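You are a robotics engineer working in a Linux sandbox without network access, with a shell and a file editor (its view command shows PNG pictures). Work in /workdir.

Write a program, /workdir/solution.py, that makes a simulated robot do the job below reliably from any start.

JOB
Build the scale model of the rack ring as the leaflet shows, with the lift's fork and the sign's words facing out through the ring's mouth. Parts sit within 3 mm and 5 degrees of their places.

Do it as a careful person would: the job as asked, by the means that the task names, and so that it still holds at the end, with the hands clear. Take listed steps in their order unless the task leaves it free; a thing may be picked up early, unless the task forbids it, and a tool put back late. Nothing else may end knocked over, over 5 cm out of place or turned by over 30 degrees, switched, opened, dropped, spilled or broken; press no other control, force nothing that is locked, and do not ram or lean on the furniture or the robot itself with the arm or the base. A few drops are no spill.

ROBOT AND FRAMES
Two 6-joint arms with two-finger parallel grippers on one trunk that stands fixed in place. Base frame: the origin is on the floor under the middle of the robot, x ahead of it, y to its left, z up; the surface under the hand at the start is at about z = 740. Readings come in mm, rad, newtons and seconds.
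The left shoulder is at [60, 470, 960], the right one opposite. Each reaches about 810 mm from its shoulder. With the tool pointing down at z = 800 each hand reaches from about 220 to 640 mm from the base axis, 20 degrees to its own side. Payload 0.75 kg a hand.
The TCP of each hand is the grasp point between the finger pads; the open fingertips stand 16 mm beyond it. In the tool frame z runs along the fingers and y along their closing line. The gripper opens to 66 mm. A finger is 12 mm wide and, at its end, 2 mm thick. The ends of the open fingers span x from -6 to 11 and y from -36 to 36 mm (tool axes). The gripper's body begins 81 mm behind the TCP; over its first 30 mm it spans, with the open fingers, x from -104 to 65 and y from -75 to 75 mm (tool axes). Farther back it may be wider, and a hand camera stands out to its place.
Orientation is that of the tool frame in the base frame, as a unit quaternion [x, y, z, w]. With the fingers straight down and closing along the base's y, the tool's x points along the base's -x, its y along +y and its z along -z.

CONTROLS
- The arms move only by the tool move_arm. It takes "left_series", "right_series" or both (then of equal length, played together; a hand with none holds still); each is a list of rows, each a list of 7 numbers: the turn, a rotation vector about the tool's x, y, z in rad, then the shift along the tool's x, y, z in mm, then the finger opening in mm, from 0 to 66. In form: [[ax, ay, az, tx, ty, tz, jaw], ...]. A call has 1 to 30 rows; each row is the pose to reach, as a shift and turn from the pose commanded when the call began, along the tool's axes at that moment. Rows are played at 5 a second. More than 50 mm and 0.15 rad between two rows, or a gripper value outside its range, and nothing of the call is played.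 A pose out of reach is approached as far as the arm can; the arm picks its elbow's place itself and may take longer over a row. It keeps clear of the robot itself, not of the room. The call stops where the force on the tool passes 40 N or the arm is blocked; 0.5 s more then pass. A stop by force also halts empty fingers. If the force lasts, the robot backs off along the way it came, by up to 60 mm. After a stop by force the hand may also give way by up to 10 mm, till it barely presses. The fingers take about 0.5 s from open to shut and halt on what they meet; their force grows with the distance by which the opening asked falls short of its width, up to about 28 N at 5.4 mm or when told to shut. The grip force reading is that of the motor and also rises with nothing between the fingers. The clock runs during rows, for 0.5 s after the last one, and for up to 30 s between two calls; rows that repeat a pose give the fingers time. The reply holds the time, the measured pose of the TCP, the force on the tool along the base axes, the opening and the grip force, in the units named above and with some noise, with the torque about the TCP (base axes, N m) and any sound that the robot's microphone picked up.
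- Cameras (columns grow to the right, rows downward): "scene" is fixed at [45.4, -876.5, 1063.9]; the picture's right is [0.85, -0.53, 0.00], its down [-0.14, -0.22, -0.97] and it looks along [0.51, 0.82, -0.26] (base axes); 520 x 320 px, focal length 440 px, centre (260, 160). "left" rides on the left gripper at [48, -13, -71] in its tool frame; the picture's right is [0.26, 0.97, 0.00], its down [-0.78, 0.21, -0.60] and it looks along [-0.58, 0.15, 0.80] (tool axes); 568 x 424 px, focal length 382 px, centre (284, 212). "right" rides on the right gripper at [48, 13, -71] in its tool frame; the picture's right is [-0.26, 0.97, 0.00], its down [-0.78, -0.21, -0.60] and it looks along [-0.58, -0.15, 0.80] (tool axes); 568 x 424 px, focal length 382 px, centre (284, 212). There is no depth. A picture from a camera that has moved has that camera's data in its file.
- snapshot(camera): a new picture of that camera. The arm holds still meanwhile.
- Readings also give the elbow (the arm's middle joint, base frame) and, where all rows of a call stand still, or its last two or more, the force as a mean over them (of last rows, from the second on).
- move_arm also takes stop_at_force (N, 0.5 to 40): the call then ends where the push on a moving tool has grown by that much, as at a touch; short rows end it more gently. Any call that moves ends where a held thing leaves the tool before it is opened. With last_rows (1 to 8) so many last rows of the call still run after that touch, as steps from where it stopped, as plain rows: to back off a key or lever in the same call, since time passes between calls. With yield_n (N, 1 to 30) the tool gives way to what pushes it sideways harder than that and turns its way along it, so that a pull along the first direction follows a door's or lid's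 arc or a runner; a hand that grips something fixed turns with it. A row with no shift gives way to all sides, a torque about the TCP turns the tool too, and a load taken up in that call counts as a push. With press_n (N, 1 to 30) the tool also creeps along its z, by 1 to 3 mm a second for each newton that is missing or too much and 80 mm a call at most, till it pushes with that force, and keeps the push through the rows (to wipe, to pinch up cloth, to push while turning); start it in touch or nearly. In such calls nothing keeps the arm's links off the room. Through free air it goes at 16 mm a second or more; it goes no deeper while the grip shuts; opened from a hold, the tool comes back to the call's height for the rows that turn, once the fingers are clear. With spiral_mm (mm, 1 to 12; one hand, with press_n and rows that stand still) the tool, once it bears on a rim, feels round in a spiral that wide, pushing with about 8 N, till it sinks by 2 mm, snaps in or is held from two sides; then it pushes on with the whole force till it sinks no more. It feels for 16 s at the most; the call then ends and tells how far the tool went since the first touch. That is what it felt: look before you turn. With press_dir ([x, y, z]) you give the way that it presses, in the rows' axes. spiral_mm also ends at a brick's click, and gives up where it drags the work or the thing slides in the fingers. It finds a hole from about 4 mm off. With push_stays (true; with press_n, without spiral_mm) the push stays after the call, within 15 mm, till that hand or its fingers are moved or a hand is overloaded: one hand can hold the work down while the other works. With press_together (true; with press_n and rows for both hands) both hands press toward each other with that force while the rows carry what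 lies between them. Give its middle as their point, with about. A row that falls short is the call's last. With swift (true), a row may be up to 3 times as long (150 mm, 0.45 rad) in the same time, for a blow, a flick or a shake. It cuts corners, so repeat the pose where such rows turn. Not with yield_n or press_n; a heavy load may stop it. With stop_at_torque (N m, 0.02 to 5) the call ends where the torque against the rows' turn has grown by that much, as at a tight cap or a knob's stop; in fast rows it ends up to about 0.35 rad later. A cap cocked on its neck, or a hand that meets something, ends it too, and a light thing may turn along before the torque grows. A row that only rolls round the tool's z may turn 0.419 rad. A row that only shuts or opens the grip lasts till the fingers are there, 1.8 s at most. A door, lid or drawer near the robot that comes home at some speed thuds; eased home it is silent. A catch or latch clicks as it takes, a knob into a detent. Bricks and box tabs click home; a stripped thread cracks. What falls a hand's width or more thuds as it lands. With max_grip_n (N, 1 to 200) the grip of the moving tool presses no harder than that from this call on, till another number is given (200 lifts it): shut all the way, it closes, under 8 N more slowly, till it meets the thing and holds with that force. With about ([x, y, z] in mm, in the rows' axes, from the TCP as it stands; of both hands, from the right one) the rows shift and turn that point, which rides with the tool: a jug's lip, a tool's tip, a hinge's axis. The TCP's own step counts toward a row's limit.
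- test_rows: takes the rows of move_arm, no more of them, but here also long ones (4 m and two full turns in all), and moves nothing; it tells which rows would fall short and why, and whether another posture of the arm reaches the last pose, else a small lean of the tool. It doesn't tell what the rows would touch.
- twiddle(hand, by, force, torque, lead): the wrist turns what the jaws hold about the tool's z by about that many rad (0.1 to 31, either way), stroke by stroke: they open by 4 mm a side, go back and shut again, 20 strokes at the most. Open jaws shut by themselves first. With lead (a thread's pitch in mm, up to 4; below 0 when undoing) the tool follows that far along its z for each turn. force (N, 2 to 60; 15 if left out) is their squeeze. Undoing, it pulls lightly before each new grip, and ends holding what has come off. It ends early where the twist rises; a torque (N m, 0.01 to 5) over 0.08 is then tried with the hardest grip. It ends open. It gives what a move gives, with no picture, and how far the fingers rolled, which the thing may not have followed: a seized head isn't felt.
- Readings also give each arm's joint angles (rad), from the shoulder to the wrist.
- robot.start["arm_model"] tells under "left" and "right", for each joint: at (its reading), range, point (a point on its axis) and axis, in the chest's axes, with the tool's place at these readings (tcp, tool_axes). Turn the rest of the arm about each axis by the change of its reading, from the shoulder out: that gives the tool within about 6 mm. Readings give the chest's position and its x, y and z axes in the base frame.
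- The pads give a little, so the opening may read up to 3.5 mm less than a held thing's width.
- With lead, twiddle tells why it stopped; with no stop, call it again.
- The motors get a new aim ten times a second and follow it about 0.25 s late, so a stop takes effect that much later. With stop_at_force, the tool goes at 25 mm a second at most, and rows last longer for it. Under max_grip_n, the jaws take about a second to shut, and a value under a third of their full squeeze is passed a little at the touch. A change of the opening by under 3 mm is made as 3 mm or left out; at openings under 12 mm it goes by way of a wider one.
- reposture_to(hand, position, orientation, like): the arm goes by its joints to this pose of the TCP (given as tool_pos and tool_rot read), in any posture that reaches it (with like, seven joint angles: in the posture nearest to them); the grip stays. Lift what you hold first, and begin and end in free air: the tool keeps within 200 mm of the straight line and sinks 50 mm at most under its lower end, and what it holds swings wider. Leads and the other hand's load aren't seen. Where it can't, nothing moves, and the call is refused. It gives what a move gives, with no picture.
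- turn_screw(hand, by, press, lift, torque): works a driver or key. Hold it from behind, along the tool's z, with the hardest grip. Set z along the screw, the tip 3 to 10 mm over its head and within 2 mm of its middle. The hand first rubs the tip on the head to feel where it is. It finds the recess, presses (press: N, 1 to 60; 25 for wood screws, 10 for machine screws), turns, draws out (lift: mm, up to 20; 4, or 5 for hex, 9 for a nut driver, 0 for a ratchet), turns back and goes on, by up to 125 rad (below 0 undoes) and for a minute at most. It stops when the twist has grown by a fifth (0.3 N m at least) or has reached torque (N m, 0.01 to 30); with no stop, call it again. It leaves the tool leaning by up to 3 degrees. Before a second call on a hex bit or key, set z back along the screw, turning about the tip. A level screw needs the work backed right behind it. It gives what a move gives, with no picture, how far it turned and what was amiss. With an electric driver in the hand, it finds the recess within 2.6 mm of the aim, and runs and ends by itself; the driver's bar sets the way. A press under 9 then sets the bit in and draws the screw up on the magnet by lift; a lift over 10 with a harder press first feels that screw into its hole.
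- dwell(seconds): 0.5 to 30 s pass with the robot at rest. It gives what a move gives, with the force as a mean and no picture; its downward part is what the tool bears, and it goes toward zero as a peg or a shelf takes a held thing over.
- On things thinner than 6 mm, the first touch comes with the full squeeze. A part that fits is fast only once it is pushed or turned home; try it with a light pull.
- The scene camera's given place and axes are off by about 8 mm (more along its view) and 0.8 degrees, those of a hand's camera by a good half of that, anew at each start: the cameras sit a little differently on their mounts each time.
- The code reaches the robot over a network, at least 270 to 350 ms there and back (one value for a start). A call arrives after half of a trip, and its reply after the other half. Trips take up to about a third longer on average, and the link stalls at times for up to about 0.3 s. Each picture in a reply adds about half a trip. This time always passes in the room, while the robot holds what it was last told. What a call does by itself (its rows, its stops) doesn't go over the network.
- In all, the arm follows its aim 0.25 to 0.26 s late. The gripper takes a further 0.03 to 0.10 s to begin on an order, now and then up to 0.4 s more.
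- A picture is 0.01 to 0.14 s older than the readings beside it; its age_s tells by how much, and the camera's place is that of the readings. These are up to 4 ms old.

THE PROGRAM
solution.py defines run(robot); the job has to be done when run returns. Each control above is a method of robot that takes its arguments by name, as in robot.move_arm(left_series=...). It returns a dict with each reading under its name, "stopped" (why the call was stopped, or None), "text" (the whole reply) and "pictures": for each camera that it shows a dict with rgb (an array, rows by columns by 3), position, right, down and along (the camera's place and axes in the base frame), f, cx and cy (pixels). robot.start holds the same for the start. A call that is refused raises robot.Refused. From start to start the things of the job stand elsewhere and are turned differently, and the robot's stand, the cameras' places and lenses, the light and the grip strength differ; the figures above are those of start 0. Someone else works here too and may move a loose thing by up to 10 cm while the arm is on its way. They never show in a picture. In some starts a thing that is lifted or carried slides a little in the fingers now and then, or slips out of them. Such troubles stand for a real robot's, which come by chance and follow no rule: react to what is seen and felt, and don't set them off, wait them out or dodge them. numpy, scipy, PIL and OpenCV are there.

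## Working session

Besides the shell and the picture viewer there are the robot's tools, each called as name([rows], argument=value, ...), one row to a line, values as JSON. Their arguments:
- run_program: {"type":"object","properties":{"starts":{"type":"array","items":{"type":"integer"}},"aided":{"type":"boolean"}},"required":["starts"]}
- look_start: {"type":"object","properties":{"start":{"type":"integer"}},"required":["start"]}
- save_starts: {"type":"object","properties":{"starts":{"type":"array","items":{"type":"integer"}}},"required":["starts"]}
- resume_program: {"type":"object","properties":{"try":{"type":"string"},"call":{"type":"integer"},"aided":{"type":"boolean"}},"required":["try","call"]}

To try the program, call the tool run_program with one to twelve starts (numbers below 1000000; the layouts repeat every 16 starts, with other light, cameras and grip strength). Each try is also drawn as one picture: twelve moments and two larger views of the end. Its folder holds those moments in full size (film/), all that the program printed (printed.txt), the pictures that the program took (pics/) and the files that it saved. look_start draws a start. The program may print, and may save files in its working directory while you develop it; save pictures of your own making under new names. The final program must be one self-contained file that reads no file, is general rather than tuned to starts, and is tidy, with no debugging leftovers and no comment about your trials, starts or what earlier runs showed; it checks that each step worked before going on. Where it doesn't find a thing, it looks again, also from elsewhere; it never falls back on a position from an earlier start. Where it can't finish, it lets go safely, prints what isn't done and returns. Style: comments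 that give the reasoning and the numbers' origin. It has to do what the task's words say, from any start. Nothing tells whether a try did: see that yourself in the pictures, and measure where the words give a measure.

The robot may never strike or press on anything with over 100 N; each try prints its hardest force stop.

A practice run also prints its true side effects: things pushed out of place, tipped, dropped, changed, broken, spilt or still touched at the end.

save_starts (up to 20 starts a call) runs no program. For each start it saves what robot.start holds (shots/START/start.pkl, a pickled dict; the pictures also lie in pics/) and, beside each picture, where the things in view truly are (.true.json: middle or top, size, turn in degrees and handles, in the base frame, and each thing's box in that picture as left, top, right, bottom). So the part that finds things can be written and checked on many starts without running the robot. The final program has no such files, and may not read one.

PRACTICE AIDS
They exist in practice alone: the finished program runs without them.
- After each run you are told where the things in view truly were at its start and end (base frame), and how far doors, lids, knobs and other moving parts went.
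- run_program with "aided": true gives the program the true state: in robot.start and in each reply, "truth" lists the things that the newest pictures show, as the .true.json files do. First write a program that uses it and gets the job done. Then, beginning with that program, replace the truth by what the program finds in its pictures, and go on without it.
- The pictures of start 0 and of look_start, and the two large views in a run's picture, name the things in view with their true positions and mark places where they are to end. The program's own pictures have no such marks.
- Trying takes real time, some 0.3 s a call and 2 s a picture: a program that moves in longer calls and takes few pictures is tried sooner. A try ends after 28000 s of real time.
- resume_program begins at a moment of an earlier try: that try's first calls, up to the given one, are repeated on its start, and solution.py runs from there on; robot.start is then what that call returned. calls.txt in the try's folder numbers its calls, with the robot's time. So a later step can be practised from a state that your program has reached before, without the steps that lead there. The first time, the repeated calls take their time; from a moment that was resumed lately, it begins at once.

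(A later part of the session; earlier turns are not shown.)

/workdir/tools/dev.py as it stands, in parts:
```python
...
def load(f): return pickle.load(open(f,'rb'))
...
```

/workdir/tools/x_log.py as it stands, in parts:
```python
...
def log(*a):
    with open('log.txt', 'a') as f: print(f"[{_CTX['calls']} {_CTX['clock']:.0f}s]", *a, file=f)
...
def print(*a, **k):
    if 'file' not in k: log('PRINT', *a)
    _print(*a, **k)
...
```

```bash
cd /workdir; grep -E "ADVANCE|PICK|SITS|PRINT|AMISS|lowered|HEARD|STOPPED|END|SET DOWN|READ SIGN|False" runs/070_start82/log.txt | cut -c1-190 | head -120
```

```text
[87 214s] ======== ADVANCE pedestal
[87 214s] PICK pedestal right cost 2.7 lean 52 at [ 403.93 -460.96  738.74] spot None
[142 319s]   lowered to -0.5119328876105556
[148 327s] SITS pedestal True [-0.04 -0.03 -0.35 -0.18  0.23 -0.04]
[148 327s] ======== ADVANCE mast
[148 327s] PICK mast right cost 3.5 lean 52 at [ 559.18 -181.91  744.33] spot None
[156 346s] PRINT Trouble: the mast isn't where it was.
[156 346s] ======== ADVANCE mast
[156 346s] PICK mast right cost 3.2 lean 52 at [ 557.88 -189.26  745.6 ] spot None
[161 358s] PRINT Trouble: the mast isn't where it was.
[161 358s] ======== ADVANCE mast
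[161 358s] PICK mast right cost 3.5 lean 52 at [ 559.03 -181.93  744.56] spot None
[213 443s]   lowered to 11.637850097555656
[232 467s]   lowered to 0.014424310581944155
[238 474s] SITS pedestal True [ 0.76 -0.5   0.51  0.06  0.12  0.1 ]
[238 474s] SITS mast True [-0.04 -0.01  0.23  0.07  0.    0.15]
[238 474s] ======== ADVANCE fork
[238 474s] PRINT Trouble: no grasp brings the fork to its place.
[238 474s] ======== ADVANCE fork
[238 474s] PICK green-footed rack section right cost 0.6 lean 15 at [ 646.86 -343.87  740.23] spot [ 440. -220.  740.]
[254 527s] SET DOWN green-footed rack section [ 440. -220.  740.]
[261 541s]   lowered to -0.05690838269481446
[265 548s] ======== ADVANCE fork
[265 548s] PICK fork right cost 10.3 lean 45 at [ 752.61 -248.25  739.58] spot [400.  20. 752.]
[281 575s] SET DOWN fork [420.  20. 752.]
[291 597s]   lowered to 0.3461879253972029
[293 601s] ======== ADVANCE fork
[293 601s] PICK fork left cost 2.4 lean 30 at [423.6   21.43 752.  ] spot None
[349 714s]   lowered to 0.22978847469789798
[355 722s] SITS mast True [ 2.87  0.28  1.58 -0.57  0.89  0.46]
[355 722s] SITS fork True [ 4.6  -0.03  0.63  0.06 -0.95 -1.18]
[355 722s] ======== ADVANCE bin
[355 722s] PICK bin right cost 7.6 lean 8 at [ 504.03 -149.63  737.92] spot [400. -40. 752.]
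[373 756s] SET DOWN bin [400. -40. 752.]
[381 776s]   lowered to -1.2116894909706843
[383 780s] ======== ADVANCE bin
[383 780s] PICK bin left cost 1.8 lean 30 at [399.73 -41.07 752.  ] spot None
[436 864s] SITS fork True [ 4.42  0.84  0.73 -0.28 -0.9  -1.21]
[436 864s] SITS bin True [ 4.64  0.63 -0.08 -1.14 -1.18 -3.23]
[436 864s] ======== ADVANCE right
[436 864s] PICK plain rack section 1 left cost 7.0 lean 15 at [489.7  303.52 740.58] spot [420.  40. 752.]
[453 902s] SET DOWN plain rack section 1 [440.  80. 752.]
[461 929s]   lowered to 1.3364218478780003
[468 941s] ======== ADVANCE right
[468 941s] PICK plain rack section 1 right cost 1.7 lean 38 at [441.67  80.48 752.31] spot None
[527 1043s]   home_in depth 2.5 False creeps 17 off [-0.54  1.73  0.65 -2.22 -0.85  1.71]
[552 1078s]   lowered to 0.4966884611214937
[560 1088s] SITS plain rack section 1 True [ 0.06 -0.02  0.07  0.21  0.29  0.19]
[560 1088s] ======== ADVANCE back
[560 1088s] PICK plain rack section 2 left cost 5.2 lean 60 at [375.96 436.32 740.23] spot None
[608 1191s]   lowered to 0.1946326508217453
[616 1201s] SITS plain rack section 2 True [ 0.21 -0.13 -0.06 -0.08  0.14  0.66]
[616 1201s] ======== ADVANCE left
[616 1201s] PICK plain rack section 3 left cost 7.0 lean 23 at [669.21 320.03 740.27] spot [500. 400. 740.]
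[636 1243s] SET DOWN plain rack section 3 [440. 260. 740.]
[643 1258s]   lowered to 0.28952049504016486
[647 1265s] ======== ADVANCE left
[647 1265s] PICK plain rack section 3 left cost 1.3 lean 30 at [441.12 261.3  740.28] spot None
[699 1367s]   lowered to 0.5647453484517655
[707 1376s] SITS plain rack section 3 True [ 0.2   0.1  -0.12 -0.67  0.61  0.  ]
[707 1376s] ======== ADVANCE red
[707 1376s] PICK red-footed rack section left cost 1.1 lean 15 at [540.1  525.26 739.46] spot None
[762 1476s]   lowered to 0.49691206617478656
[773 1490s] SITS red-footed rack section True [ 0.15  0.21  0.16 -0.38 -0.04  0.6 ]
[773 1490s] ======== ADVANCE green
[773 1490s] PICK green-footed rack section right cost 3.4 lean 38 at [ 440.85 -219.68  739.95] spot None
[822 1584s]   home_in depth 2.5 False creeps 4 off [-0.48  0.34  0.07 -1.42 -1.56  5.88]
[835 1604s]   home_in depth 2.5 False creeps 6 off [-1.5   0.1  -1.11 -1.03 -0.69  4.52]
[854 1631s]   home_in depth 2.5 False creeps 5 off [ 0.07  0.75  0.03 -2.46  0.26  4.66]
[874 1660s]   home_in depth 2.5 False creeps 6 off [ 0.06  0.46 -0.05 -1.09 -0.85  5.19]
[887 1678s]   home_in depth 2.5 False creeps 6 off [-0.94 -0.52 -0.93 -0.35 -1.13  5.73]
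[899 1694s]   home_in depth 2.5 False creeps 5 off [ 0.19  0.15  0.6  -0.61 -1.33  4.96]
[915 1715s]   home_in depth 2.5 False creeps 9 off [-1.66  0.27 -0.81 -0.62 -0.98  3.72]
[939 1744s]   home_in depth 2.5 False creeps 17 off [ 0.07 -0.06 -0.01 -0.09 -1.43  0.72]
[953 1762s]   home_in depth 2.5 False creeps 7 off [ 0.93 -0.12  0.21 -0.75 -2.19  0.57]
[954 1764s] PRINT Trouble: the green-footed rack section wouldn't go in.
[954 1764s] ======== ADVANCE green
[988 1842s]   lowered to -0.008599176467782854
[996 1851s] SITS green-footed rack section True [ 0.1   0.05 -0.48  0.04 -0.01  0.25]
[996 1851s] ======== ADVANCE tie beam
[996 1851s] PICK tie beam right cost 1.7 lean 38 at [ 386.42 -315.36  739.95] spot None
[1053 2008s]   lowered to 0.09243377226835037
[1059 2016s] SITS red-footed rack section True [ 0.21 -0.32  0.19 -0.04  0.64 -0.75]
[1059 2016s] SITS green-footed rack section True [ 0.27 -0.24 -0.05 -0.16  0.86  0.07]
[1059 2016s] SITS tie beam True [-0.09 -0.33 -0.38 -0.8   0.56 -0.2 ]
[1059 2016s] ======== ADVANCE sign
[1062 2026s] READ SIGN True -90
[1062 2026s] PICK sign right cost 4.0 lean 38 at [ 621.21 -181.94  743.81] spot None
[1113 2109s]   lowered to -0.11553022016130399
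[1119 2117s] SITS tie beam True [ 0.12  0.08 -0.5  -0.67  0.61  0.74]
[1119 2117s] SITS sign True [-1.    0.67 -0.58 -1.64  0.1   0.35]
[1125 2127s] m140 AMISS ['mast', 'fork', 'bin'] board 97/0.69 148/0.75 [0. 0. 0. 0. 0. 0.] | mast 27/0.19 74/0.03 [ 0.  0. -0.  0.  0.  0.] | fork 15/0.01 141/0.02 [ 0. -0.  0.  0.  0.  0.] 
[1131 2150s] m141 AMISS ['mast', 'fork', 'bin'] board 97/0.69 148/0.75 59/0.79 142/0.81 [0. 0. 0. 0. 0. 0.] | mast 27/0.19 74/0.03 44/0.33 18/0.19 [ 0.  0. -0.  0.  0.  0.] | fork 15/0.01 14
[1137 2175s] m142 AMISS ['mast', 'fork', 'bin'] board 97/0.69 148/0.75 59/0.79 142/0.81 216/0.77 112/0.50 [0. 0. 0. 0. 0. 0.] | mast 27/0.19 74/0.03 44/0.33 18/0.19 41/0.06 36/0.37 [ 0.  0. 
[1137 2175s] PRINT The bin isn't in its place.
[1137 2175s] PRINT The fork isn't in its place.
[1137 2175s] PRINT The mast isn't in its place.
[1143 2200s] SITS plain rack section 1 True [-0.09  0.29  1.49 -0.14 -0.18  0.1 ]
[1143 2200s] SITS plain rack section 2 True [-0.12  0.09  0.28 -0.1   0.03  0.09]
[1143 2200s] SITS plain rack section 3 True [ 0.15  0.07  0.14 -0.18  0.45  0.09]
[1149 2212s] SITS red-footed rack section True [ 0.11  0.24  0.   -0.62  0.21  0.27]
[1149 2212s] SITS green-footed rack section True [ 0.07  0.33 -0.26 -0.66 -0.32 -0.15]
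[1149 2212s] SITS tie beam True [-0.19  0.24 -0.63 -0.88 -0.23  0.26]
[1149 2212s] SITS sign True [ 1.36  0.62 -1.11 -1.82  0.56  0.1 ]
[1152 2220s] READ SIGN True -98
[1152 2220s] ======== ADVANCE mast
[1152 2220s] PICK mast left cost 3.5 lean 23 at [522.52  49.2  763.78] spot None
[1157 2235s] m146 AMISS ['mast'] mast 61/0.04 [-0. -0.  0.  0.  0.  0.]
[1158 2238s] PRINT Trouble: the mast isn't where it was.
[1239 2418s] PRINT Gave up: the mast wasn't found. Not done: mast, fork, bin.
[1240 2429s] END real 2888 s 273 pictures
```

View /workdir/runs/070_start82/film.png

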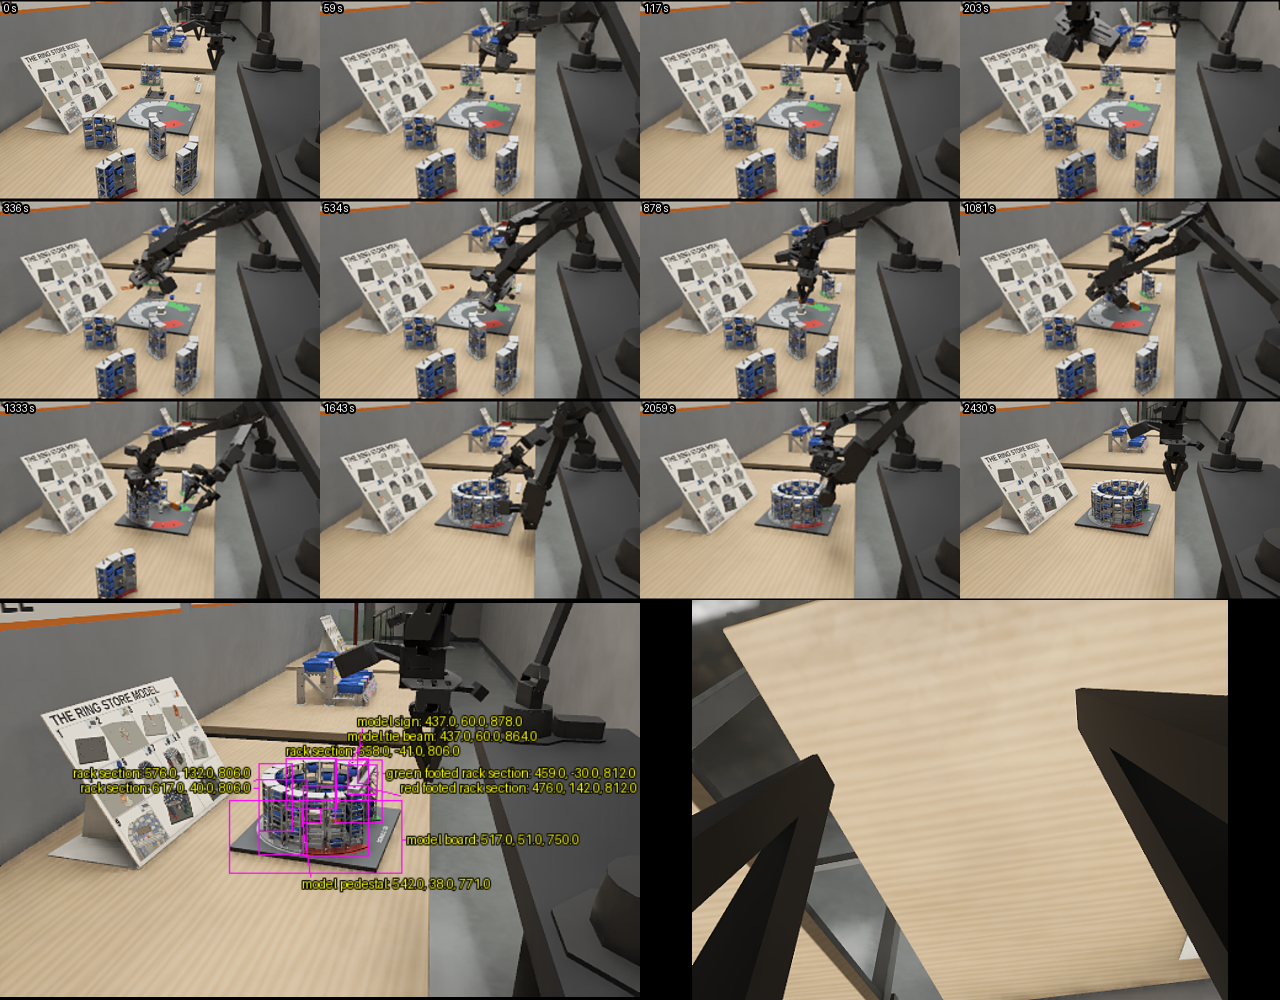

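```bash
cd /workdir; ls runs/070_start82 | head -20; ls runs/070_start82/pics | wc -l; ls runs/070_start82/pics | sed -n '150,330p' | grep png | tr '\n' ' '; echo; cat tools/rep.py; grep -nE "^\[(43[0-9]|4[4-9][0-9]|5[0-6][0-9]) " runs/070_start82/log.txt | grep -vE "creep |slide" | cut -c1-170 | head -70
```

```text
calls.txt
cp_1059_sign.pkl
cp_1152_mast.pkl
cp_148_mast.pkl
cp_156_mast.pkl
cp_161_mast.pkl
cp_238_fork.pkl
cp_265_fork.pkl
cp_293_fork.pkl
cp_355_bin.pkl
cp_383_bin.pkl
cp_436_right.pkl
cp_468_right.pkl
cp_560_back.pkl
cp_616_left.pkl
cp_647_left.pkl
cp_707_red.pkl
cp_773_green.pkl
cp_87_pedestal.pkl
cp_954_green.pkl
552
119_right.png 1200_left.png 1203_right.png 1206_left.png 1209_right.png 1212_left.png 1215_right.png 1218_left.png 1223_left.png 1228_right.png 1231_right.png 1235_left.png 1238_left.png 1242_right.png 1246_right.png 1250_left.png 1253_left.png 1257_right.png 1260_right.png 1263_right.png 1266_right.png 1270_left.png 1273_left.png 1276_left.png 1279_left.png 1284_right.png 1287_right.png 1290_right.png 1293_right.png 1297_left.png 1301_left.png 1304_left.png 1307_left.png 130_right.png 134_right.png 137_left.png 139_left.png 141_right.png 145_left.png 147_right.png 152_left.png 154_right.png 177_left.png 179_right.png 184_right.png 187_right.png 193_right.png 198_right.png 201_right.png 214_right.png 219_right.png 222_left.png 224_left.png 226_right.png 230_left.png 232_right.png 237_left.png 239_right.png 255_left.png 257_right.png 274_left.png 276_right.png 280_right.png 283_right.png 293_right.png 297_right.png 304_right.png 308_right.png 311_right.png 322_right.png 326_right.png 339_left.png 342_left.png 355_left.png 358_left.png 361_right.png 363_right.png 365_left.png 369_right.png 371_left.png 376_right.png 378_left.png 398_right.png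 400_left.png 404_right.png 407_right.png 419_right.png 423_right.png 434_left.png 437_left.png 450_left.png 
# offline replay of a logged measure call
exec(open('/workdir/tools/dev.py').read())
import json
_h=open('/workdir/tools/x_log.py').read(); exec(_h[_h.index('def state_of'):_h.index('class Tap')])
_U=np.r_[[1/DEG]*3,1,1,1]
class _R: pass
_B={}
def bench(run):
    if run not in _B:
        r=_R(); r.start=load(f'/workdir/runs/{run}/start.pkl'); _B[run]=Builder(r)
    return _B[run]
def picture(run,index):
    fs=sorted((f for f in glob.glob(f'/workdir/runs/{run}/pics/*.png') if not os.path.basename(f).startswith('000_')),key=lambda f:int(os.path.basename(f).split('_')[0]))
    last=open(f'/workdir/runs/{run}/log.txt').read().split()
    f=fs[index-1-int(last[-2])] if last[-1]=='pictures' else fs[index-1]; j=json.load(open(f[:-3]+'json')); j['rgb']=cv2.imread(f)[...,::-1]
    return Picture(j)
def unpack(run,b,packed):
    arms={a.side:a for a in b.arms}; views=[]
    for side,index,reads,widths in packed:
        v=View(b.arms,arms[side],picture(run,index))
        v.reads={a:(a.read if np.array_equal(a.read,reads[s]) else reads[s]) for s,a in arms.items()}; v.widths={a:widths[s] for s,a in arms.items()}; views.append(v)
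    return views
def replay(run,n):
    m=load(f'/workdir/runs/{run}/m_{n:03d}.pkl'); b=bench(run); restore(b,m['state'])
    doubts={b.things[k]:v for k,v in m['doubts'].items()}
    return b,unpack(run,b,m['views']),doubts,next(a for a in b.arms if a.side==m['worker'])
def show(run,ns,scale=1.5,cols=2,name='view/a.png'):
    ims=[]
    for n in ns:
        b,views,doubts,w=replay(run,n); got={}
        keep=Scene.keep; sup=support
        init=Scene.__init__
        def spy(self,*a,**k): init(self,*a,**k); got['scene']=self
        Scene.__init__=spy
        amiss=b.measure(views,doubts,w); Scene.__init__=init
        ss=got['scene'].sights(views,doubts)
        for v in views:
            own=[s for s in ss if s.view is v]
            im=draw(own,scale) if own else cv2.resize(v.picture.rgb,None,fx=scale,fy=scale)
            cv2.putText(im,f'm{n} {v.arm.side} '+str([t.name for t in amiss]),(5,18),0,0.6,(255,255,0),2); ims.append(im)
    sheet(ims,cols,name)
if __name__=='__main__' and len(sys.argv)>2 and sys.argv[0].endswith('rep.py'): show(sys.argv[1],list(map(int,sys.argv[2:])))
360:[430 857s]   home_in depth 0 True creeps 5 off [-1.13  0.02 -0.07 -0.41 -0.07  0.12]
361:[431 859s]   grip [16. 22. 31. 31.] width 31.2 force 0.2 moved [-0.16 -0.15 -0.04  0.49 -0.55  0.42]
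362:[432 861s]   glide miss [-0.09  0.32  0.62 -1.17 -0.3  -1.49]
363:[436 864s] m49  board 304/0.84 173/0.88 [ 0.01  0.06 -0.01  0.23 -0.27 -0.22] | fork 115/0.70 173/0.81 [ 0.35  0.18 -0.06  0.26 -0.18 -0.24] | bin 19/0.70 101/0.82 [ 
364:[436 864s] SITS fork True [ 4.42  0.84  0.73 -0.28 -0.9  -1.21]
365:[436 864s] SITS bin True [ 4.64  0.63 -0.08 -1.14 -1.18 -3.23]
366:[436 864s] ======== ADVANCE right
367:[436 864s] PICK plain rack section 1 left cost 7.0 lean 15 at [489.7  303.52 740.58] spot [420.  40. 752.]
368:[438 882s]   travel left to [481.43 323.36 898.81] miss [-0.23 -0.05 -0.23  0.53  0.39 -0.66] width 43.2
369:[440 884s] m50  plain ra 160/0.85 [ 0.11 -0.07  0.08  0.81  1.07 -0.82]
370:[441 886s]   glide miss [-0.15 -0.03 -0.1   0.48 -0.62  0.1 ]
371:[443 887s] m51  plain ra 161/0.84 186/0.85 [0.   0.04 0.09 0.02 0.08 0.57]
372:[444 890s]   glide miss [-0.    0.02 -0.3   0.17 -0.58  0.32]
373:[445 891s]   glide miss [-0.15 -0.32  0.06  0.39 -0.97  0.44]
375:[446 892s]   poised [ 0.22 -0.29  0.06  0.77  0.39  8.79]
379:[449 896s]   home_in depth 0 True creeps 3 off [-0.25 -0.    0.39  0.45 -0.11  0.  ]
380:[450 898s]   grip [37.4 31.4 25.4  0.   0. ] width 29.6 force 16.1 moved [-0.1  -0.07  0.06  0.25 -0.47  0.14]
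381:[451 901s]   glide miss [ 0.27  0.24 -0.02 -0.58  0.75 -0.64]
382:[453 902s] m52  plain ra 159/0.56 [ -5.4   -3.53   0.69   6.69 -10.22  -4.89]
383:[453 902s] SET DOWN plain rack section 1 [440.  80. 752.]
384:[454 914s]   travel left to [440.02  85.13 911.57] miss [ 0.06  0.06 -0.11 -2.36  0.71  2.43] width 29.4
385:[456 916s] m53  board 23/0.85 [-0.06 -0.    0.05 -0.46 -0.17 -0.37] | plain ra 182/0.84 [ 0.78 -8.56 -0.48 15.6   0.81  1.77]
386:[457 924s]   glide miss [-0.22  0.04 -0.46 -2.71 -2.4   0.72]
391:[461 929s]   lowered to 1.3364218478780003
392:[462 931s]   grip [28.4 34.4 43.4 43.4] width 43.6 force 0.1 moved [-0.04 -0.01 -0.1   0.4  -0.55  1.87]
393:[464 932s] m54  plain ra 210/0.73 [ -0.1    0.07 -10.79  -3.73   2.39   0.22]
394:[465 937s]   glide miss [-0.29 -0.14  0.01  0.93 -0.42  1.57]
395:[467 939s] m55  plain ra 214/0.74 [ 0.   -0.03  0.07  0.19  0.18  0.09]
396:[468 941s]   glide miss [-0.04 -0.17 -0.05  2.16  1.62  0.83]
397:[468 941s] ======== ADVANCE right
398:[468 941s] PICK plain rack section 1 right cost 1.7 lean 38 at [441.67  80.48 752.31] spot None
399:[469 945s]   travel left to [ 330.84  399.17 1011.42] miss [-0.16 -0.28  0.09  0.84 -0.33  1.42] width 43.6
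400:[470 952s]   travel right to [425.13  46.6  903.83] miss [-0.14  0.13 -0.05 -1.24 -0.04 -0.29] width 43.0
401:[472 953s] m56  plain ra 126/0.83 [ 0.14 -0.05 -0.1   0.19 -0.24 -0.2 ]
402:[473 956s]   glide miss [-0.12 -0.08  0.04 -1.05 -1.36 -1.6 ]
403:[475 957s] m57  plain ra 126/0.80 138/0.84 [ 0.02 -0.04  0.02 -0.29  0.04  0.07]
404:[476 960s]   glide miss [-0.03  0.24  0.03 -1.05 -0.54 -0.04]
405:[477 962s]   glide miss [ 0.28  0.03  0.14 -0.71  0.77 -0.23]
407:[478 963s]   poised [-0.14  0.18  0.14 -0.42 -1.12  8.13]
413:[483 968s]   home_in depth 0 True creeps 5 off [ 0.2  -0.21  0.44 -0.11 -0.21 -1.11]
414:[484 970s]   grip [37.4 31.4 25.4  0.   0. ] width 30.2 force 16.3 moved [ 0.29 -0.26 -0.06  0.79  0.77  0.93]
415:[485 972s]   glide miss [-0.76  0.47  0.44 -1.91 -1.46 -7.25]
416:[487 974s] m58  plain ra 145/0.84 [ 0.12 -0.54 -0.39  1.54  0.49  0.53]
417:[487 974s] INSERT plain rack section 1 right
418:[488 984s]   travel right to [567.2  -66.49 897.65] miss [-0.14  0.32 -0.   -0.55 -1.33 -2.05] width 30.0
419:[490 986s] m59  board 52/0.88 [-0.07  0.34 -0.02 -0.33  1.17 -0.72] | plain ra 143/0.80 [-0.14 -0.02  0.23  0.27 -0.21 -0.03]
420:[491 994s]   travel left to [608.99  41.58 860.05] miss [ 0.27 -0.35  0.16  1.45  0.55  0.17] width 65.6
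421:[497 999s] m60  board 244/0.65 51/0.87 [ 0.01 -0.41  0.05 -0.37 -1.47 -0.53] | plain ra 195/0.48 143/0.80 [-0.34 -0.13  0.18  0.27 -0.61  0.05]
422:[498 1005s]   glide miss [ 0.02 -0.09  0.32  0.14  2.17  1.29]
423:[499 1006s]   glide miss [-0.21  0.09  0.31 -0.56  0.55 -0.87]
424:[503 1010s] m61  board 173/0.54 91/0.87 [ 0.06  0.16 -0.17  0.02  0.61  0.78] | plain ra 143/0.60 144/0.76 [-0.04  0.05  0.07 -0.26 -0.14  0.1 ]
425:[504 1015s]   glide miss [ 0.03  0.65  0.01 -0.82 -0.27 -5.74]
426:[505 1016s]   glide miss [ 0.26 -0.13 -0.13  0.88  0.45  1.34]
428:[506 1017s]   poised [-0.18  0.32 -0.07 -1.18 -0.7  10.67]
429:[510 1021s] m62  board 173/0.56 77/0.86 [-0.   -0.01  0.01  0.   -0.06 -0.12] | plain ra 158/0.64 143/0.80 [-0.12 -0.09  0.12  0.25 -0.17  0.  ]
447:[527 1043s]   home_in depth 2.5 False creeps 17 off [-0.54  1.73  0.65 -2.22 -0.85  1.71]
448:[528 1045s]   glide miss [ 0.11  0.21 -0.22 -0.69  0.43 -0.28]
449:[529 1046s]   glide miss [ 0.03 -0.32  0.1   0.42  0.98 -0.07]
451:[530 1047s]   poised [ 0.07  0.25  0.03 -0.88 -0.25  7.68]
452:[534 1051s] m63  board 179/0.55 92/0.85 [-0.03 -0.06 -0.01  0.15  0.11  0.24] | plain ra 150/0.57 141/0.74 [-3.41 -0.92  0.38  1.64 -6.22 -0.52]
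453:[535 1057s]   glide miss [ 0.07  0.23 -0.09 -0.95  1.16 -3.8 ]
454:[536 1058s]   glide miss [ 0.1  -0.29  0.26 -0.3   0.9   0.54]
456:[537 1059s]   poised [ 0.19 -0.02  0.07  0.31  0.14  6.74]
457:[541 1062s] m64  board 172/0.61 84/0.86 [ 0.05  0.04  0.1  -0.25 -0.18 -0.17] | plain ra 152/0.66 141/0.74 [-0.17 -0.11  0.07  0.19 -0.31  0.01]
465:[548 1073s]   home_in depth 2.5 True creeps 7 off [ 0.54 -0.24 -0.45  0.59  0.04 -3.53]
470:[552 1078s]   lowered to 0.4966884611214937
471:[553 1080s]   grip [28.4 34.4 43.4 43.4] width 43.8 force 0.1 moved [ 0.15 -0.37 -0.13  1.16  0.14  0.96]
472:[555 1081s] m65  plain ra 156/0.77 [ 0.25  0.57  0.61 -1.68 -1.2  -0.19]
473:[556 1084s]   glide miss [ 0.06  0.11  0.02 -0.14  1.08 -2.24]
474:[560 1088s] m66  board 172/0.58 107/0.86 [-0.06  0.02 -0.17  0.18  0.1   0.22] | plain ra 138/0.52 132/0.80 [-0.25  0.07 -0.13 -0.32 -0.59  0.29]
```

```bash
cd /workdir; cat > /tmp/sheet82.py <<'E'
import sys,glob,os,pickle,cv2,numpy as np
run=sys.argv[1]; ms=list(map(int,sys.argv[2:]))
fs=sorted((f for f in glob.glob(f'/workdir/runs/{run}/pics/*.png') if not os.path.basename(f).startswith('000_')),key=lambda f:int(os.path.basename(f).split('_')[0]))
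last=open(f'/workdir/runs/{run}/log.txt').read().split()
ims=[]
for n in ms:
    m=pickle.load(open(f'/workdir/runs/{run}/m_{n:03d}.pkl','rb'))
    for side,index,*_ in m['views'][-2:]:
        im=cv2.imread(fs[index-1-int(last[-2])]); im=cv2.resize(im,None,fx=0.7,fy=0.7)
        cv2.putText(im,f'm{n} {side}',(5,18),0,0.6,(0,255,255),2); ims.append(im)
c=4
while len(ims)%c: ims.append(ims[0]*0)
cv2.imwrite('/workdir/view/a.png',np.vstack([np.hstack(ims[i:i+c]) for i in range(0,len(ims),c)]))
E
python /tmp/sheet82.py 070_start82 49 53 54 55 56 58 59 60 66 72 80
```

```text
(no output)
```

View /workdir/view/a.png

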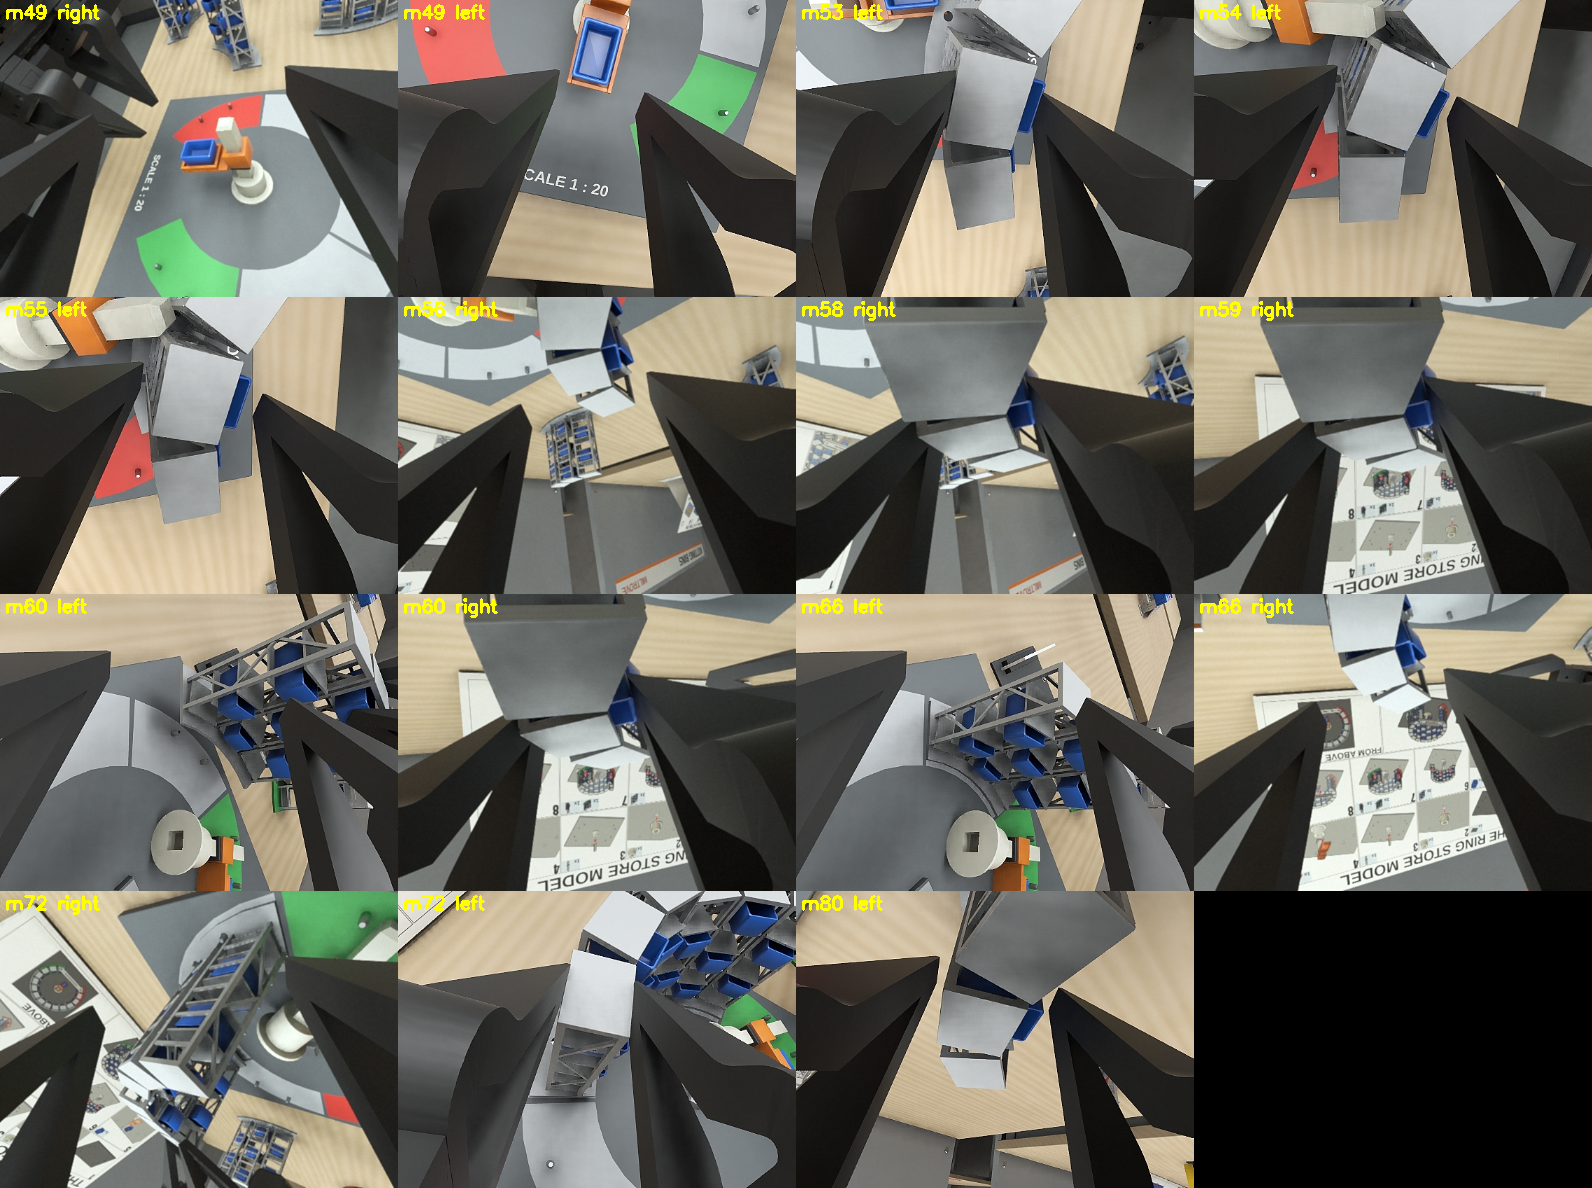

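```bash
cd /workdir; cat src/i_bench.py; sed -n 1,400p src/g_world.py | sed -n '/^def clearance/,$p'; grep -nE "^(48[4-9]|49[01])\b" runs/070_start82/calls.txt | cut -c1-260
```

```text
# ======================================================================================
# Getting about the bench
# ======================================================================================

MARGIN = 24.0  # mm kept clear in quick moves: sag, trailing and cut corners take up to about 15
POINTING_DOWN = pose(np.diag([-1.0, 1, -1]))


class NoWay(Trouble):
    """No clear route was found, so nothing has moved."""


def keep_out(outline, height):
    """A block of space that may hold something that hasn't been seen."""
    shape = Shape(1e3)
    shape.prism(outline, 0, height)
    block = Thing("unseen", shape.done())
    block.T = shift(0, 0, TABLE)
    return block


class Bench:
    def __init__(self, robot):
        self.robot, self.things = robot, make_things()
        self.board = self.things["board"]
        self.filled = {"board": self.board}  # place: the part that has been put there
        self.arms = [Arm(robot, side) for side in SHOULDER]
        self.rng = np.random.default_rng(0)
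        self.lost = {}  # thing: where it was last, and a block over all the room that it may now take up
        # No part is over 120 mm high; the leaflet, 265 mm high, stands at the back.
        self.unseen = [keep_out(rect(150, 1200, -900, 900), 135), keep_out(rect(600, 1200, -900, 900), 280)]

    def other(self, arm):
        return self.arms[arm is self.arms[0]]

    def holder_of(self, thing):
        return next((arm for arm in self.arms if arm.load is thing), None)

    def known(self):
        return [thing for thing in self.things.values() if thing.T is not None]

    def obstacles(self, *but):
        return [thing for thing in self.known() if thing not in but] + self.unseen + [block for _, block in self.lost.values()]

    def balls(self, arm, Q=None):
        """An arm as an obstacle, swollen because the robot keeps its own distance from itself."""
        centres, radii, _ = arm_balls(arm.side, np.atleast_2d(arm.posture() if Q is None else Q), arm.jaw)
        return centres.reshape(-1, 3), np.tile(np.ceil(radii / 15) * 15 + 15, len(centres))

    def gaps(self, arm, Q, jaw, balls):
        load = carry(arm.hold, arm.load.dots) if arm.load else None
        return clearance(arm.side, Q, jaw, self.obstacles(arm.load), load, balls)

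    def leg(self, arm, a, b):
        """Postures from a to b, straight in the joints; the wrist keeps a load upright where it can."""
        length = max(span(*forward(arm.side, np.array([a, b]))), 450 * np.abs(a - b).max())
        Q = np.linspace(a, b, 3 + int(length / 14))
        if arm.load:
            T = forward(arm.side, Q)
            up = (T @ arm.hold)[:, :3, 2]
            wanted = unit(np.linspace(up[0], up[-1], len(Q)))
            turns = unit(np.cross(up, wanted)) * np.arccos((up * wanted).sum(1).clip(-1, 1))[:, None]
            R = Rotation.from_rotvec(turns).as_matrix() @ T[:, :3, :3]
            level = inverse(arm.side, pose(R, wrist_of(T) + WRIST_TO_TCP * R[..., 2]))
            if slack(level).min() > -0.06 and np.abs(np.diff(level, axis=0)).max() < 0.2:
                return level
        return Q

    def vias(self, arm, ends, scatter):
        """Postures to pass through: raised along the direct way, drawn back from its ends, and so many at random."""
        direct = self.leg(arm, *ends)
        bases = forward(arm.side, direct[np.linspace(0, len(direct) - 1, 4).astype(int)])
        raised = [shift(Z * up + back * unit((SHOULDER[arm.side] - T[:3, 3]) * [1, 1, 0])) @ T
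                  for T in bases for up, back in ((45, 0), (90, 0), (140, 20), (200, 50), (90, 90), (170, 140), (30, 70))]
        backed = [shift(Z * up) @ T @ shift(-back * Z) for T in bases[[0, -1]] for back in (40, 100) for up in (0, 40)]
        random = self.rng.choice(ends, scatter) + self.rng.normal(size=(scatter, 6)) * self.rng.uniform(0.05, 0.4, (scatter, 1))
        Q = np.vstack([inverse(arm.side, np.array(raised + backed)), random, self.home(arm)])
        return Q[slack(Q) > 0]

    def route(self, arm, goal, jaw, margin, give):
        """The shortest clear chain of legs; None if there is none."""
        ends, balls = np.array([arm.posture(), goal]), self.balls(self.other(arm))
        poses, room = forward(arm.side, ends), self.gaps(arm, ends, jaw, balls)

        def clear(Q):  # near the ends, where it is slow, the way may be narrower than they are by give
            need = (room - np.clip(room - 4, 2, give) + (margin / 54) ** 2 * span(forward(arm.side, Q)[:, None], poses)).min(1)
            return self.gaps(arm, Q, jaw, balls) >= np.minimum(need, margin)

        vias = self.vias(arm, ends, 0 if margin == MARGIN else 120)
        nodes = np.vstack([ends, vias[clear(vias)]])
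        T = forward(arm.side, nodes)
        cost = np.maximum(span(T[:, None], T), LEVER * np.abs(nodes[:, None] - nodes).max(-1)) + 120  # a stop's worth
        legs = {}
        for _ in range(600):
            length, before = shortest_path(cost, indices=0, return_predecessors=True)
            if not np.isfinite(length[1]):
                break
            chain = [1]
            while chain[0]:
                chain.insert(0, before[chain[0]])
            for i, j in zip(chain, chain[1:]):
                if (i, j) not in legs:
                    legs[i, j] = self.leg(arm, nodes[i], nodes[j])
                    if not clear(legs[i, j]).all():
                        cost[i, j] = np.inf
                        break
            else:
                return [legs[step] for step in zip(chain, chain[1:])]
        return None

    def home(self, arm):
        """High over the arm's own side, out of the other's way."""
        return inverse(arm.side, shift(330, 0.85 * SHOULDER[arm.side][1], 1010) @ POINTING_DOWN)

    def travel(self, arm, goal, jaw=None, may_park=True):
        """Go to a posture, slowly where only a narrow way is found. The jaws shut at the start, or open at the end."""
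        jaw, other = arm.jaw if jaw is None or arm.load else jaw, self.other(arm)
        narrow = min(jaw, arm.jaw)
        if may_park and clearance(arm.side, goal, jaw, [], other=self.balls(other), table=False)[0] < 0.5 * MARGIN:
            self.park(other)
        for margin, give, pace in ((MARGIN, 2, 30 if arm.load else 37), (MARGIN / 2, 2, 14), (MARGIN / 2, 9, 9)):
            legs = self.route(arm, goal, arm.width if arm.load else narrow, margin, give)
            if legs is None and may_park and self.park(other):
                legs = self.route(arm, goal, arm.width if arm.load else narrow, margin, give)
            if legs:
                Q = np.vstack([np.vstack([timed(arm.side, leg, pace), leg[-1]]) for leg in legs])
                return arm.play(Q, np.where(np.arange(len(Q)) < len(Q) - 3, narrow, jaw))
        raise NoWay(f"no clear way for the {arm.side} arm")

    def park(self, arm):
        """Send an arm home; True if it had to move for that."""
        away = np.abs(arm.posture() - self.home(arm)).max() > 0.1
        if away:
            self.travel(arm, self.home(arm), may_park=False)
        return away

    def viewpoints(self, arm, target, distance, steepness, balls=None, most=150):
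        """Clear postures that aim the arm's camera at a point, from within these distances and angles."""
        around, roll = self.rng.uniform(0, 2 * np.pi, (2, 4000))
        R = spin(2, around) @ spin(1, (90 + self.rng.uniform(*steepness, 4000)) * DEG) @ spin(2, roll)
        Q = inverse(arm.side, pose(R, target - self.rng.uniform(*distance, (4000, 1)) * R[..., 2]) @ inv(arm.mount))
        Q = Q[slack(Q) > 0.06][:4 * most]
        return Q[self.gaps(arm, Q, OPEN, balls) > MARGIN + 2][:most] if len(Q) else Q


def clearance(side, Q, jaw, things, load=None, other=None, table=True):
    """Per posture, the least gap (mm) to the table, the stand, the things and the other arm's balls.

    load is a held thing's points in the tool's frame."""
    centres, radii, T = arm_balls(side, np.atleast_2d(Q), jaw)
    if load is not None:
        centres, radii = np.concatenate([centres, carry(T, load)], 1), np.r_[radii, np.zeros(len(load))]
    gaps = np.full(len(centres), FAR)
    if table:
        gaps = np.minimum((centres[..., 2] - radii).min(1) - TABLE, gaps_to(STAND, np.eye(4), centres, radii + 10))
    for thing in things:
        gaps = np.minimum(gaps, gaps_to(thing.shape, thing.T, centres, radii))
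    if other is not None:
        for size in np.unique(other[1]):
            apart = cKDTree(other[0][other[1] == size]).query(centres, distance_upper_bound=size + 42 + FAR)[0]
            gaps = np.minimum(gaps, (apart - radii).min(1) - size)
    return gaps


484:484 970.2 s move_arm
485:485 972.5 s move_arm
486:486 974.0 s dwell
487:487 974.4 s snapshot
488:488 984.4 s move_arm
489:489 985.8 s dwell
490:490 986.2 s snapshot
491:491 993.9 s move_arm
```

```bash
cd /workdir; python /tmp/sheet82.py 070_start82 55 56 57 58; python - <<'E'
import cv2
im=cv2.imread('/workdir/view/a.png'); print(im.shape)
E
cat src/h_arm.py
```

```text
(594, 1592, 3)
# ======================================================================================
# Driving a soft arm
# ======================================================================================

class Trouble(Exception):
    """A step that didn't work out."""


class GiveUp(Exception):
    """The job can't be finished."""


OPEN = 66.0
# Measured from readings against commands, per joint: the sag (rad per N m of weight), the lag that
# friction usually leaves (rad) and the most that it leaves in free air.
SAG = np.array([0, 2.7, 2.7, 9, 9, 0]) / 1000
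USUAL_LAG = np.array([5.5, 11.5, 7.5, 3, 3.5, 4.5]) / 1000
MOST_LAG = np.array([13, 21, 17, 14, 16, 24]) / 1000
BAND = np.array([5, 9, 7.5, 2.2, 1.7, 4.3]) / 1000  # the lag at which a joint follows a slow command
TOUCH = 4.5  # mm of commanded descent without progress that show contact; the arm gives about 1 mm per N
LEVER = 280.0  # mm that one rad of turn counts for, so that both row limits are met alike


def span(A, B):
    """How far apart tool poses are, in mm of shift or its worth in turn."""
    cosine = ((A[..., :3, :3] * B[..., :3, :3]).sum((-1, -2)) - 1) / 2
    return np.maximum(norm(A[..., :3, 3] - B[..., :3, 3]), LEVER * np.arccos(cosine.clip(-1, 1)))


def timed(side, Q, pace):
    """One posture per row along Q, at most pace mm apart, starting and ending gently."""
    T = forward(side, Q)
    steps = np.maximum(span(T[1:], T[:-1]), LEVER * np.abs(np.diff(Q, axis=0)).max(1) * 0.7) + 1e-6
    done = np.cumsum(steps) - steps / 2
    speed = np.minimum(pace, np.sqrt(2 * 14 * np.minimum(done, steps.sum() - done)))  # 14 mm per row squared
    clock = np.r_[0, np.cumsum(steps / speed)]
    ticks = np.linspace(0, clock[-1], int(np.ceil(clock[-1])) + 1)[1:]
    return np.stack([np.interp(ticks, clock, q) for q in Q.T], 1)


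class Arm:
    """Postures are true ones: the readings, corrected by the joints' offsets and the tilt of the arm's foot."""

    def __init__(self, robot, side):
        self.robot, self.side = robot, side
        self.offset, self.tilt, self.bias = np.zeros(6), np.zeros(2), np.zeros(6)
        self.load = self.hold = self.span = None  # the held Part, its pose in the tool's frame, and its width
        self.shaky = False  # whether that hold isn't to be trusted for fine work
        self.jaw, self.aim = OPEN, None  # as commanded
        self.trail = np.zeros(6)  # where each joint stands in its band of friction
        self.note(robot.start)
        self.lens = Picture(robot.start["pictures"][side])  # stands in for pictures yet to be taken
        self.mount = self.given_mount = inv(self.tool()) @ self.lens.given

    def note(self, reply):
        self.read, self.width = joints_read(self.side, reply), reply[self.side + "_width"]
        if self.load:
            self.load.T = self.tool() @ self.hold

    def stance(self):
        return shift(SHOULDER[self.side]) @ turn([*self.tilt, 0]) @ shift(-SHOULDER[self.side])

    def tool(self, read=None):
        return self.stance() @ forward(self.side, (self.read if read is None else read) + self.offset)

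    def posture(self):
        return inverse(self.side, self.tool())

    def reading_at(self, Q):
        return inverse(self.side, inv(self.stance()) @ forward(self.side, Q)) - self.offset

    def solve(self, T):
        Q = inverse(self.side, T)
        if np.min(slack(Q)) < -0.06:
            raise Trouble("the pose is out of reach")
        return Q

    def sag(self, q):
        return SAG * gravity(self.side, q) + self.bias

    def rest(self):
        """Put the command where the arm is. Rows are relative to it, and no reading tells it."""
        aim = self.read - self.sag(self.read)
        T = forward(self.side, aim)
        self.note(self.robot.reposture_to(hand=self.side, position=T[:3, 3], like=np.insert(aim, 2, 0),
                                          orientation=Rotation.from_matrix(T[:3, :3]).as_quat()))
        self.aim = aim

    def send(self, aims, jaws, **options):
        """Play commanded postures as rows."""
        rows = [(self.aim, self.jaw)]
        for aim, jaw in zip(aims, np.broadcast_to(jaws, len(aims))):
            last = rows[-1][0]
            parts = 1 + int(span(forward(self.side, aim), forward(self.side, last)) / 41)
            rows += [(last + (aim - last) * (k + 1) / parts, float(jaw)) for k in range(parts)]
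        for batch in (rows[k:k + 30] for k in range(1, len(rows), 30)):
            moves = inv(forward(self.side, self.aim)) @ forward(self.side, np.array([aim for aim, _ in batch]))
            series = [[*rotvec(M[:3, :3]), *M[:3, 3], jaw] for M, (_, jaw) in zip(moves, batch)]
            reply = self.robot.move_arm(**{self.side + "_series": np.array(series)}, **options)
            self.aim, self.jaw = batch[-1]
            self.note(reply)
            if reply["stopped"] or "as far as the arm can" in reply["text"]:
                self.rest()
                raise Trouble(f"the {self.side} arm was stopped: {reply['stopped'] or 'out of reach'}")

    def lag(self):
        """How far each joint stands from where its command would put it without friction."""
        return self.read - self.aim - self.sag(self.read)

    def play(self, Q, jaw=None):
        """Run through postures. Each joint's command leads it by its sag and by its friction's lag."""
        lag = self.lag().clip(-MOST_LAG, MOST_LAG) * [1, 1, 1, 0, 0, 0]
        aims, start, anchor, way = [], self.read, self.read, np.zeros(6)
        for q in self.reading_at(Q):
            moves = np.abs(q - anchor) > 5e-4
            way, anchor = np.where(moves, np.sign(q - anchor), way), np.where(moves, q, anchor)
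            lag = np.where(moves, -way * USUAL_LAG, lag)
            aims.append(q - self.sag(q) - lag)
        self.send(aims, self.jaw if jaw is None else jaw)
        # Long moves show how far the middle of the friction band is from the sag as reckoned.
        self.bias += 0.15 * (self.lag() + way * USUAL_LAG).clip(-0.01, 0.01) * (np.abs(self.read - start) > 0.03)
        self.trail = self.lag().clip(-BAND, BAND)

    def line(self, T, start=None):
        """Postures along the straight way to a tool pose."""
        start = self.tool() if start is None else start
        d = gap(T, start)
        return self.solve(np.array([nudged(start, d * u) for u in np.linspace(0, 1, 3 + int(span(T, start) / 4))]))

    def glide(self, T, pace):
        """Straight to a tool pose; friction leaves it 1 to 3 mm off."""
        self.play(timed(self.side, self.line(T), pace))

    def slide(self, by):
        """Shift the command without turning it, and note where that leaves each joint in its band."""
        aim, read = self.aim, self.read
        self.send([inverse(self.side, shift(by) @ forward(self.side, aim))], self.jaw)
        asked, moved = self.aim - aim, self.read - read
        dragged = np.sign(asked) * moved > 6e-4
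        self.trail = np.where(dragged, -np.sign(asked) * BAND, (self.trail + moved - asked).clip(-BAND, BAND))

    def creep(self, point, by):
        """Move a point of the tool by a few mm; returns the move that is to be expected in free air.

        A turn of the command reaches the motors in jumps of about 0.01 rad, which jolt the wrist, so the command is
        only shifted. A joint follows once it trails at the edge of its band; the shift is sought that allows for that."""
        J, per_mm = jacobian(self.side, self.posture(), point)[3:], np.linalg.inv(jacobian(self.side, self.aim))[:, 3:]
        best, care = np.zeros(3), np.array([1, 1, 0.6])
        for size in (9, 3, 0.8):
            tried = best + size * grid(*[within(1, 0.2)] * 3)
            trails = self.trail - tried @ per_mm.T
            held = trails.clip(-BAND, BAND)
            moves = (held - trails) @ J.T
            doubt = 0.04 * norm((held - self.trail) * norm(J.T * care))  # crossing a band is never exact
            k = np.argmin(np.hypot(norm((moves - by) * care), doubt))
            best = tried[k]
        self.slide(best)
        return moves[k]

    def misses(self, frame, goal, gate):
        """How a frame that rides on the tool stands to a goal: the gap, the gap in gates, and the height over it.

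        gate: how far off it should pass at most, as three turns (degrees) and two shifts, in level axes with the goal's yaw."""
        miss = gap(goal, self.tool() @ frame)
        return miss, (miss.reshape(2, 3) @ rot(Z * yaw_of(goal))).ravel()[:5] / gate / [DEG, DEG, DEG, 1, 1], -miss[5]

    def poise(self, frame, goal, gate):
        """Stop 8 mm over the goal, coming from above, as joints that keep their direction follow best.

        Friction leaves the turns a little different each time, so it is repeated till they are within the gate."""
        for _ in range(5):
            self.glide(shift(16 * Z) @ goal @ inv(frame), 10)
            self.glide(shift(10 * Z) @ goal @ inv(frame), 4)
            self.slide(-2 * Z)
            if np.abs(self.misses(frame, goal, gate)[1][:3]).max() < 1:
                break

    def home_in(self, frame, goal, gate, depth):
        """Steer a poised frame down through its goal, and so many mm on. False if something stops it."""
        (miss, off, height), owed = self.misses(frame, goal, gate), 0.0
        for step in range(30):
            if height < 0.5 - depth:
                return True
            waits = norm(off[3:]) > 1 and height > 0.5 and step < 16
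            sink = np.clip(height - 2.5, 0.2, 1.5) if waits else np.clip(height + depth, 1.2, 3)
            due = -self.creep(frame[:3, 3], np.r_[miss[3:5] * (height > -1.5), -sink])[2]
            before, (miss, off, height) = height, self.misses(frame, goal, gate)
            owed = 0.0 if abs(before - height) > max(0.4 * due, 0.5) else owed + due - before + height
            if owed > TOUCH + 0.5:
                break
        return False

    def grip(self, jaws, **options):
        """Work the fingers through these openings, with every joint's command mid-band so that nothing springs."""
        jaws = np.r_[self.jaw, np.clip(jaws, 0, OPEN)]
        self.send([self.read - self.sag(self.read)] * len(jaws), jaws, **options)
        self.trail = np.zeros(6)
```

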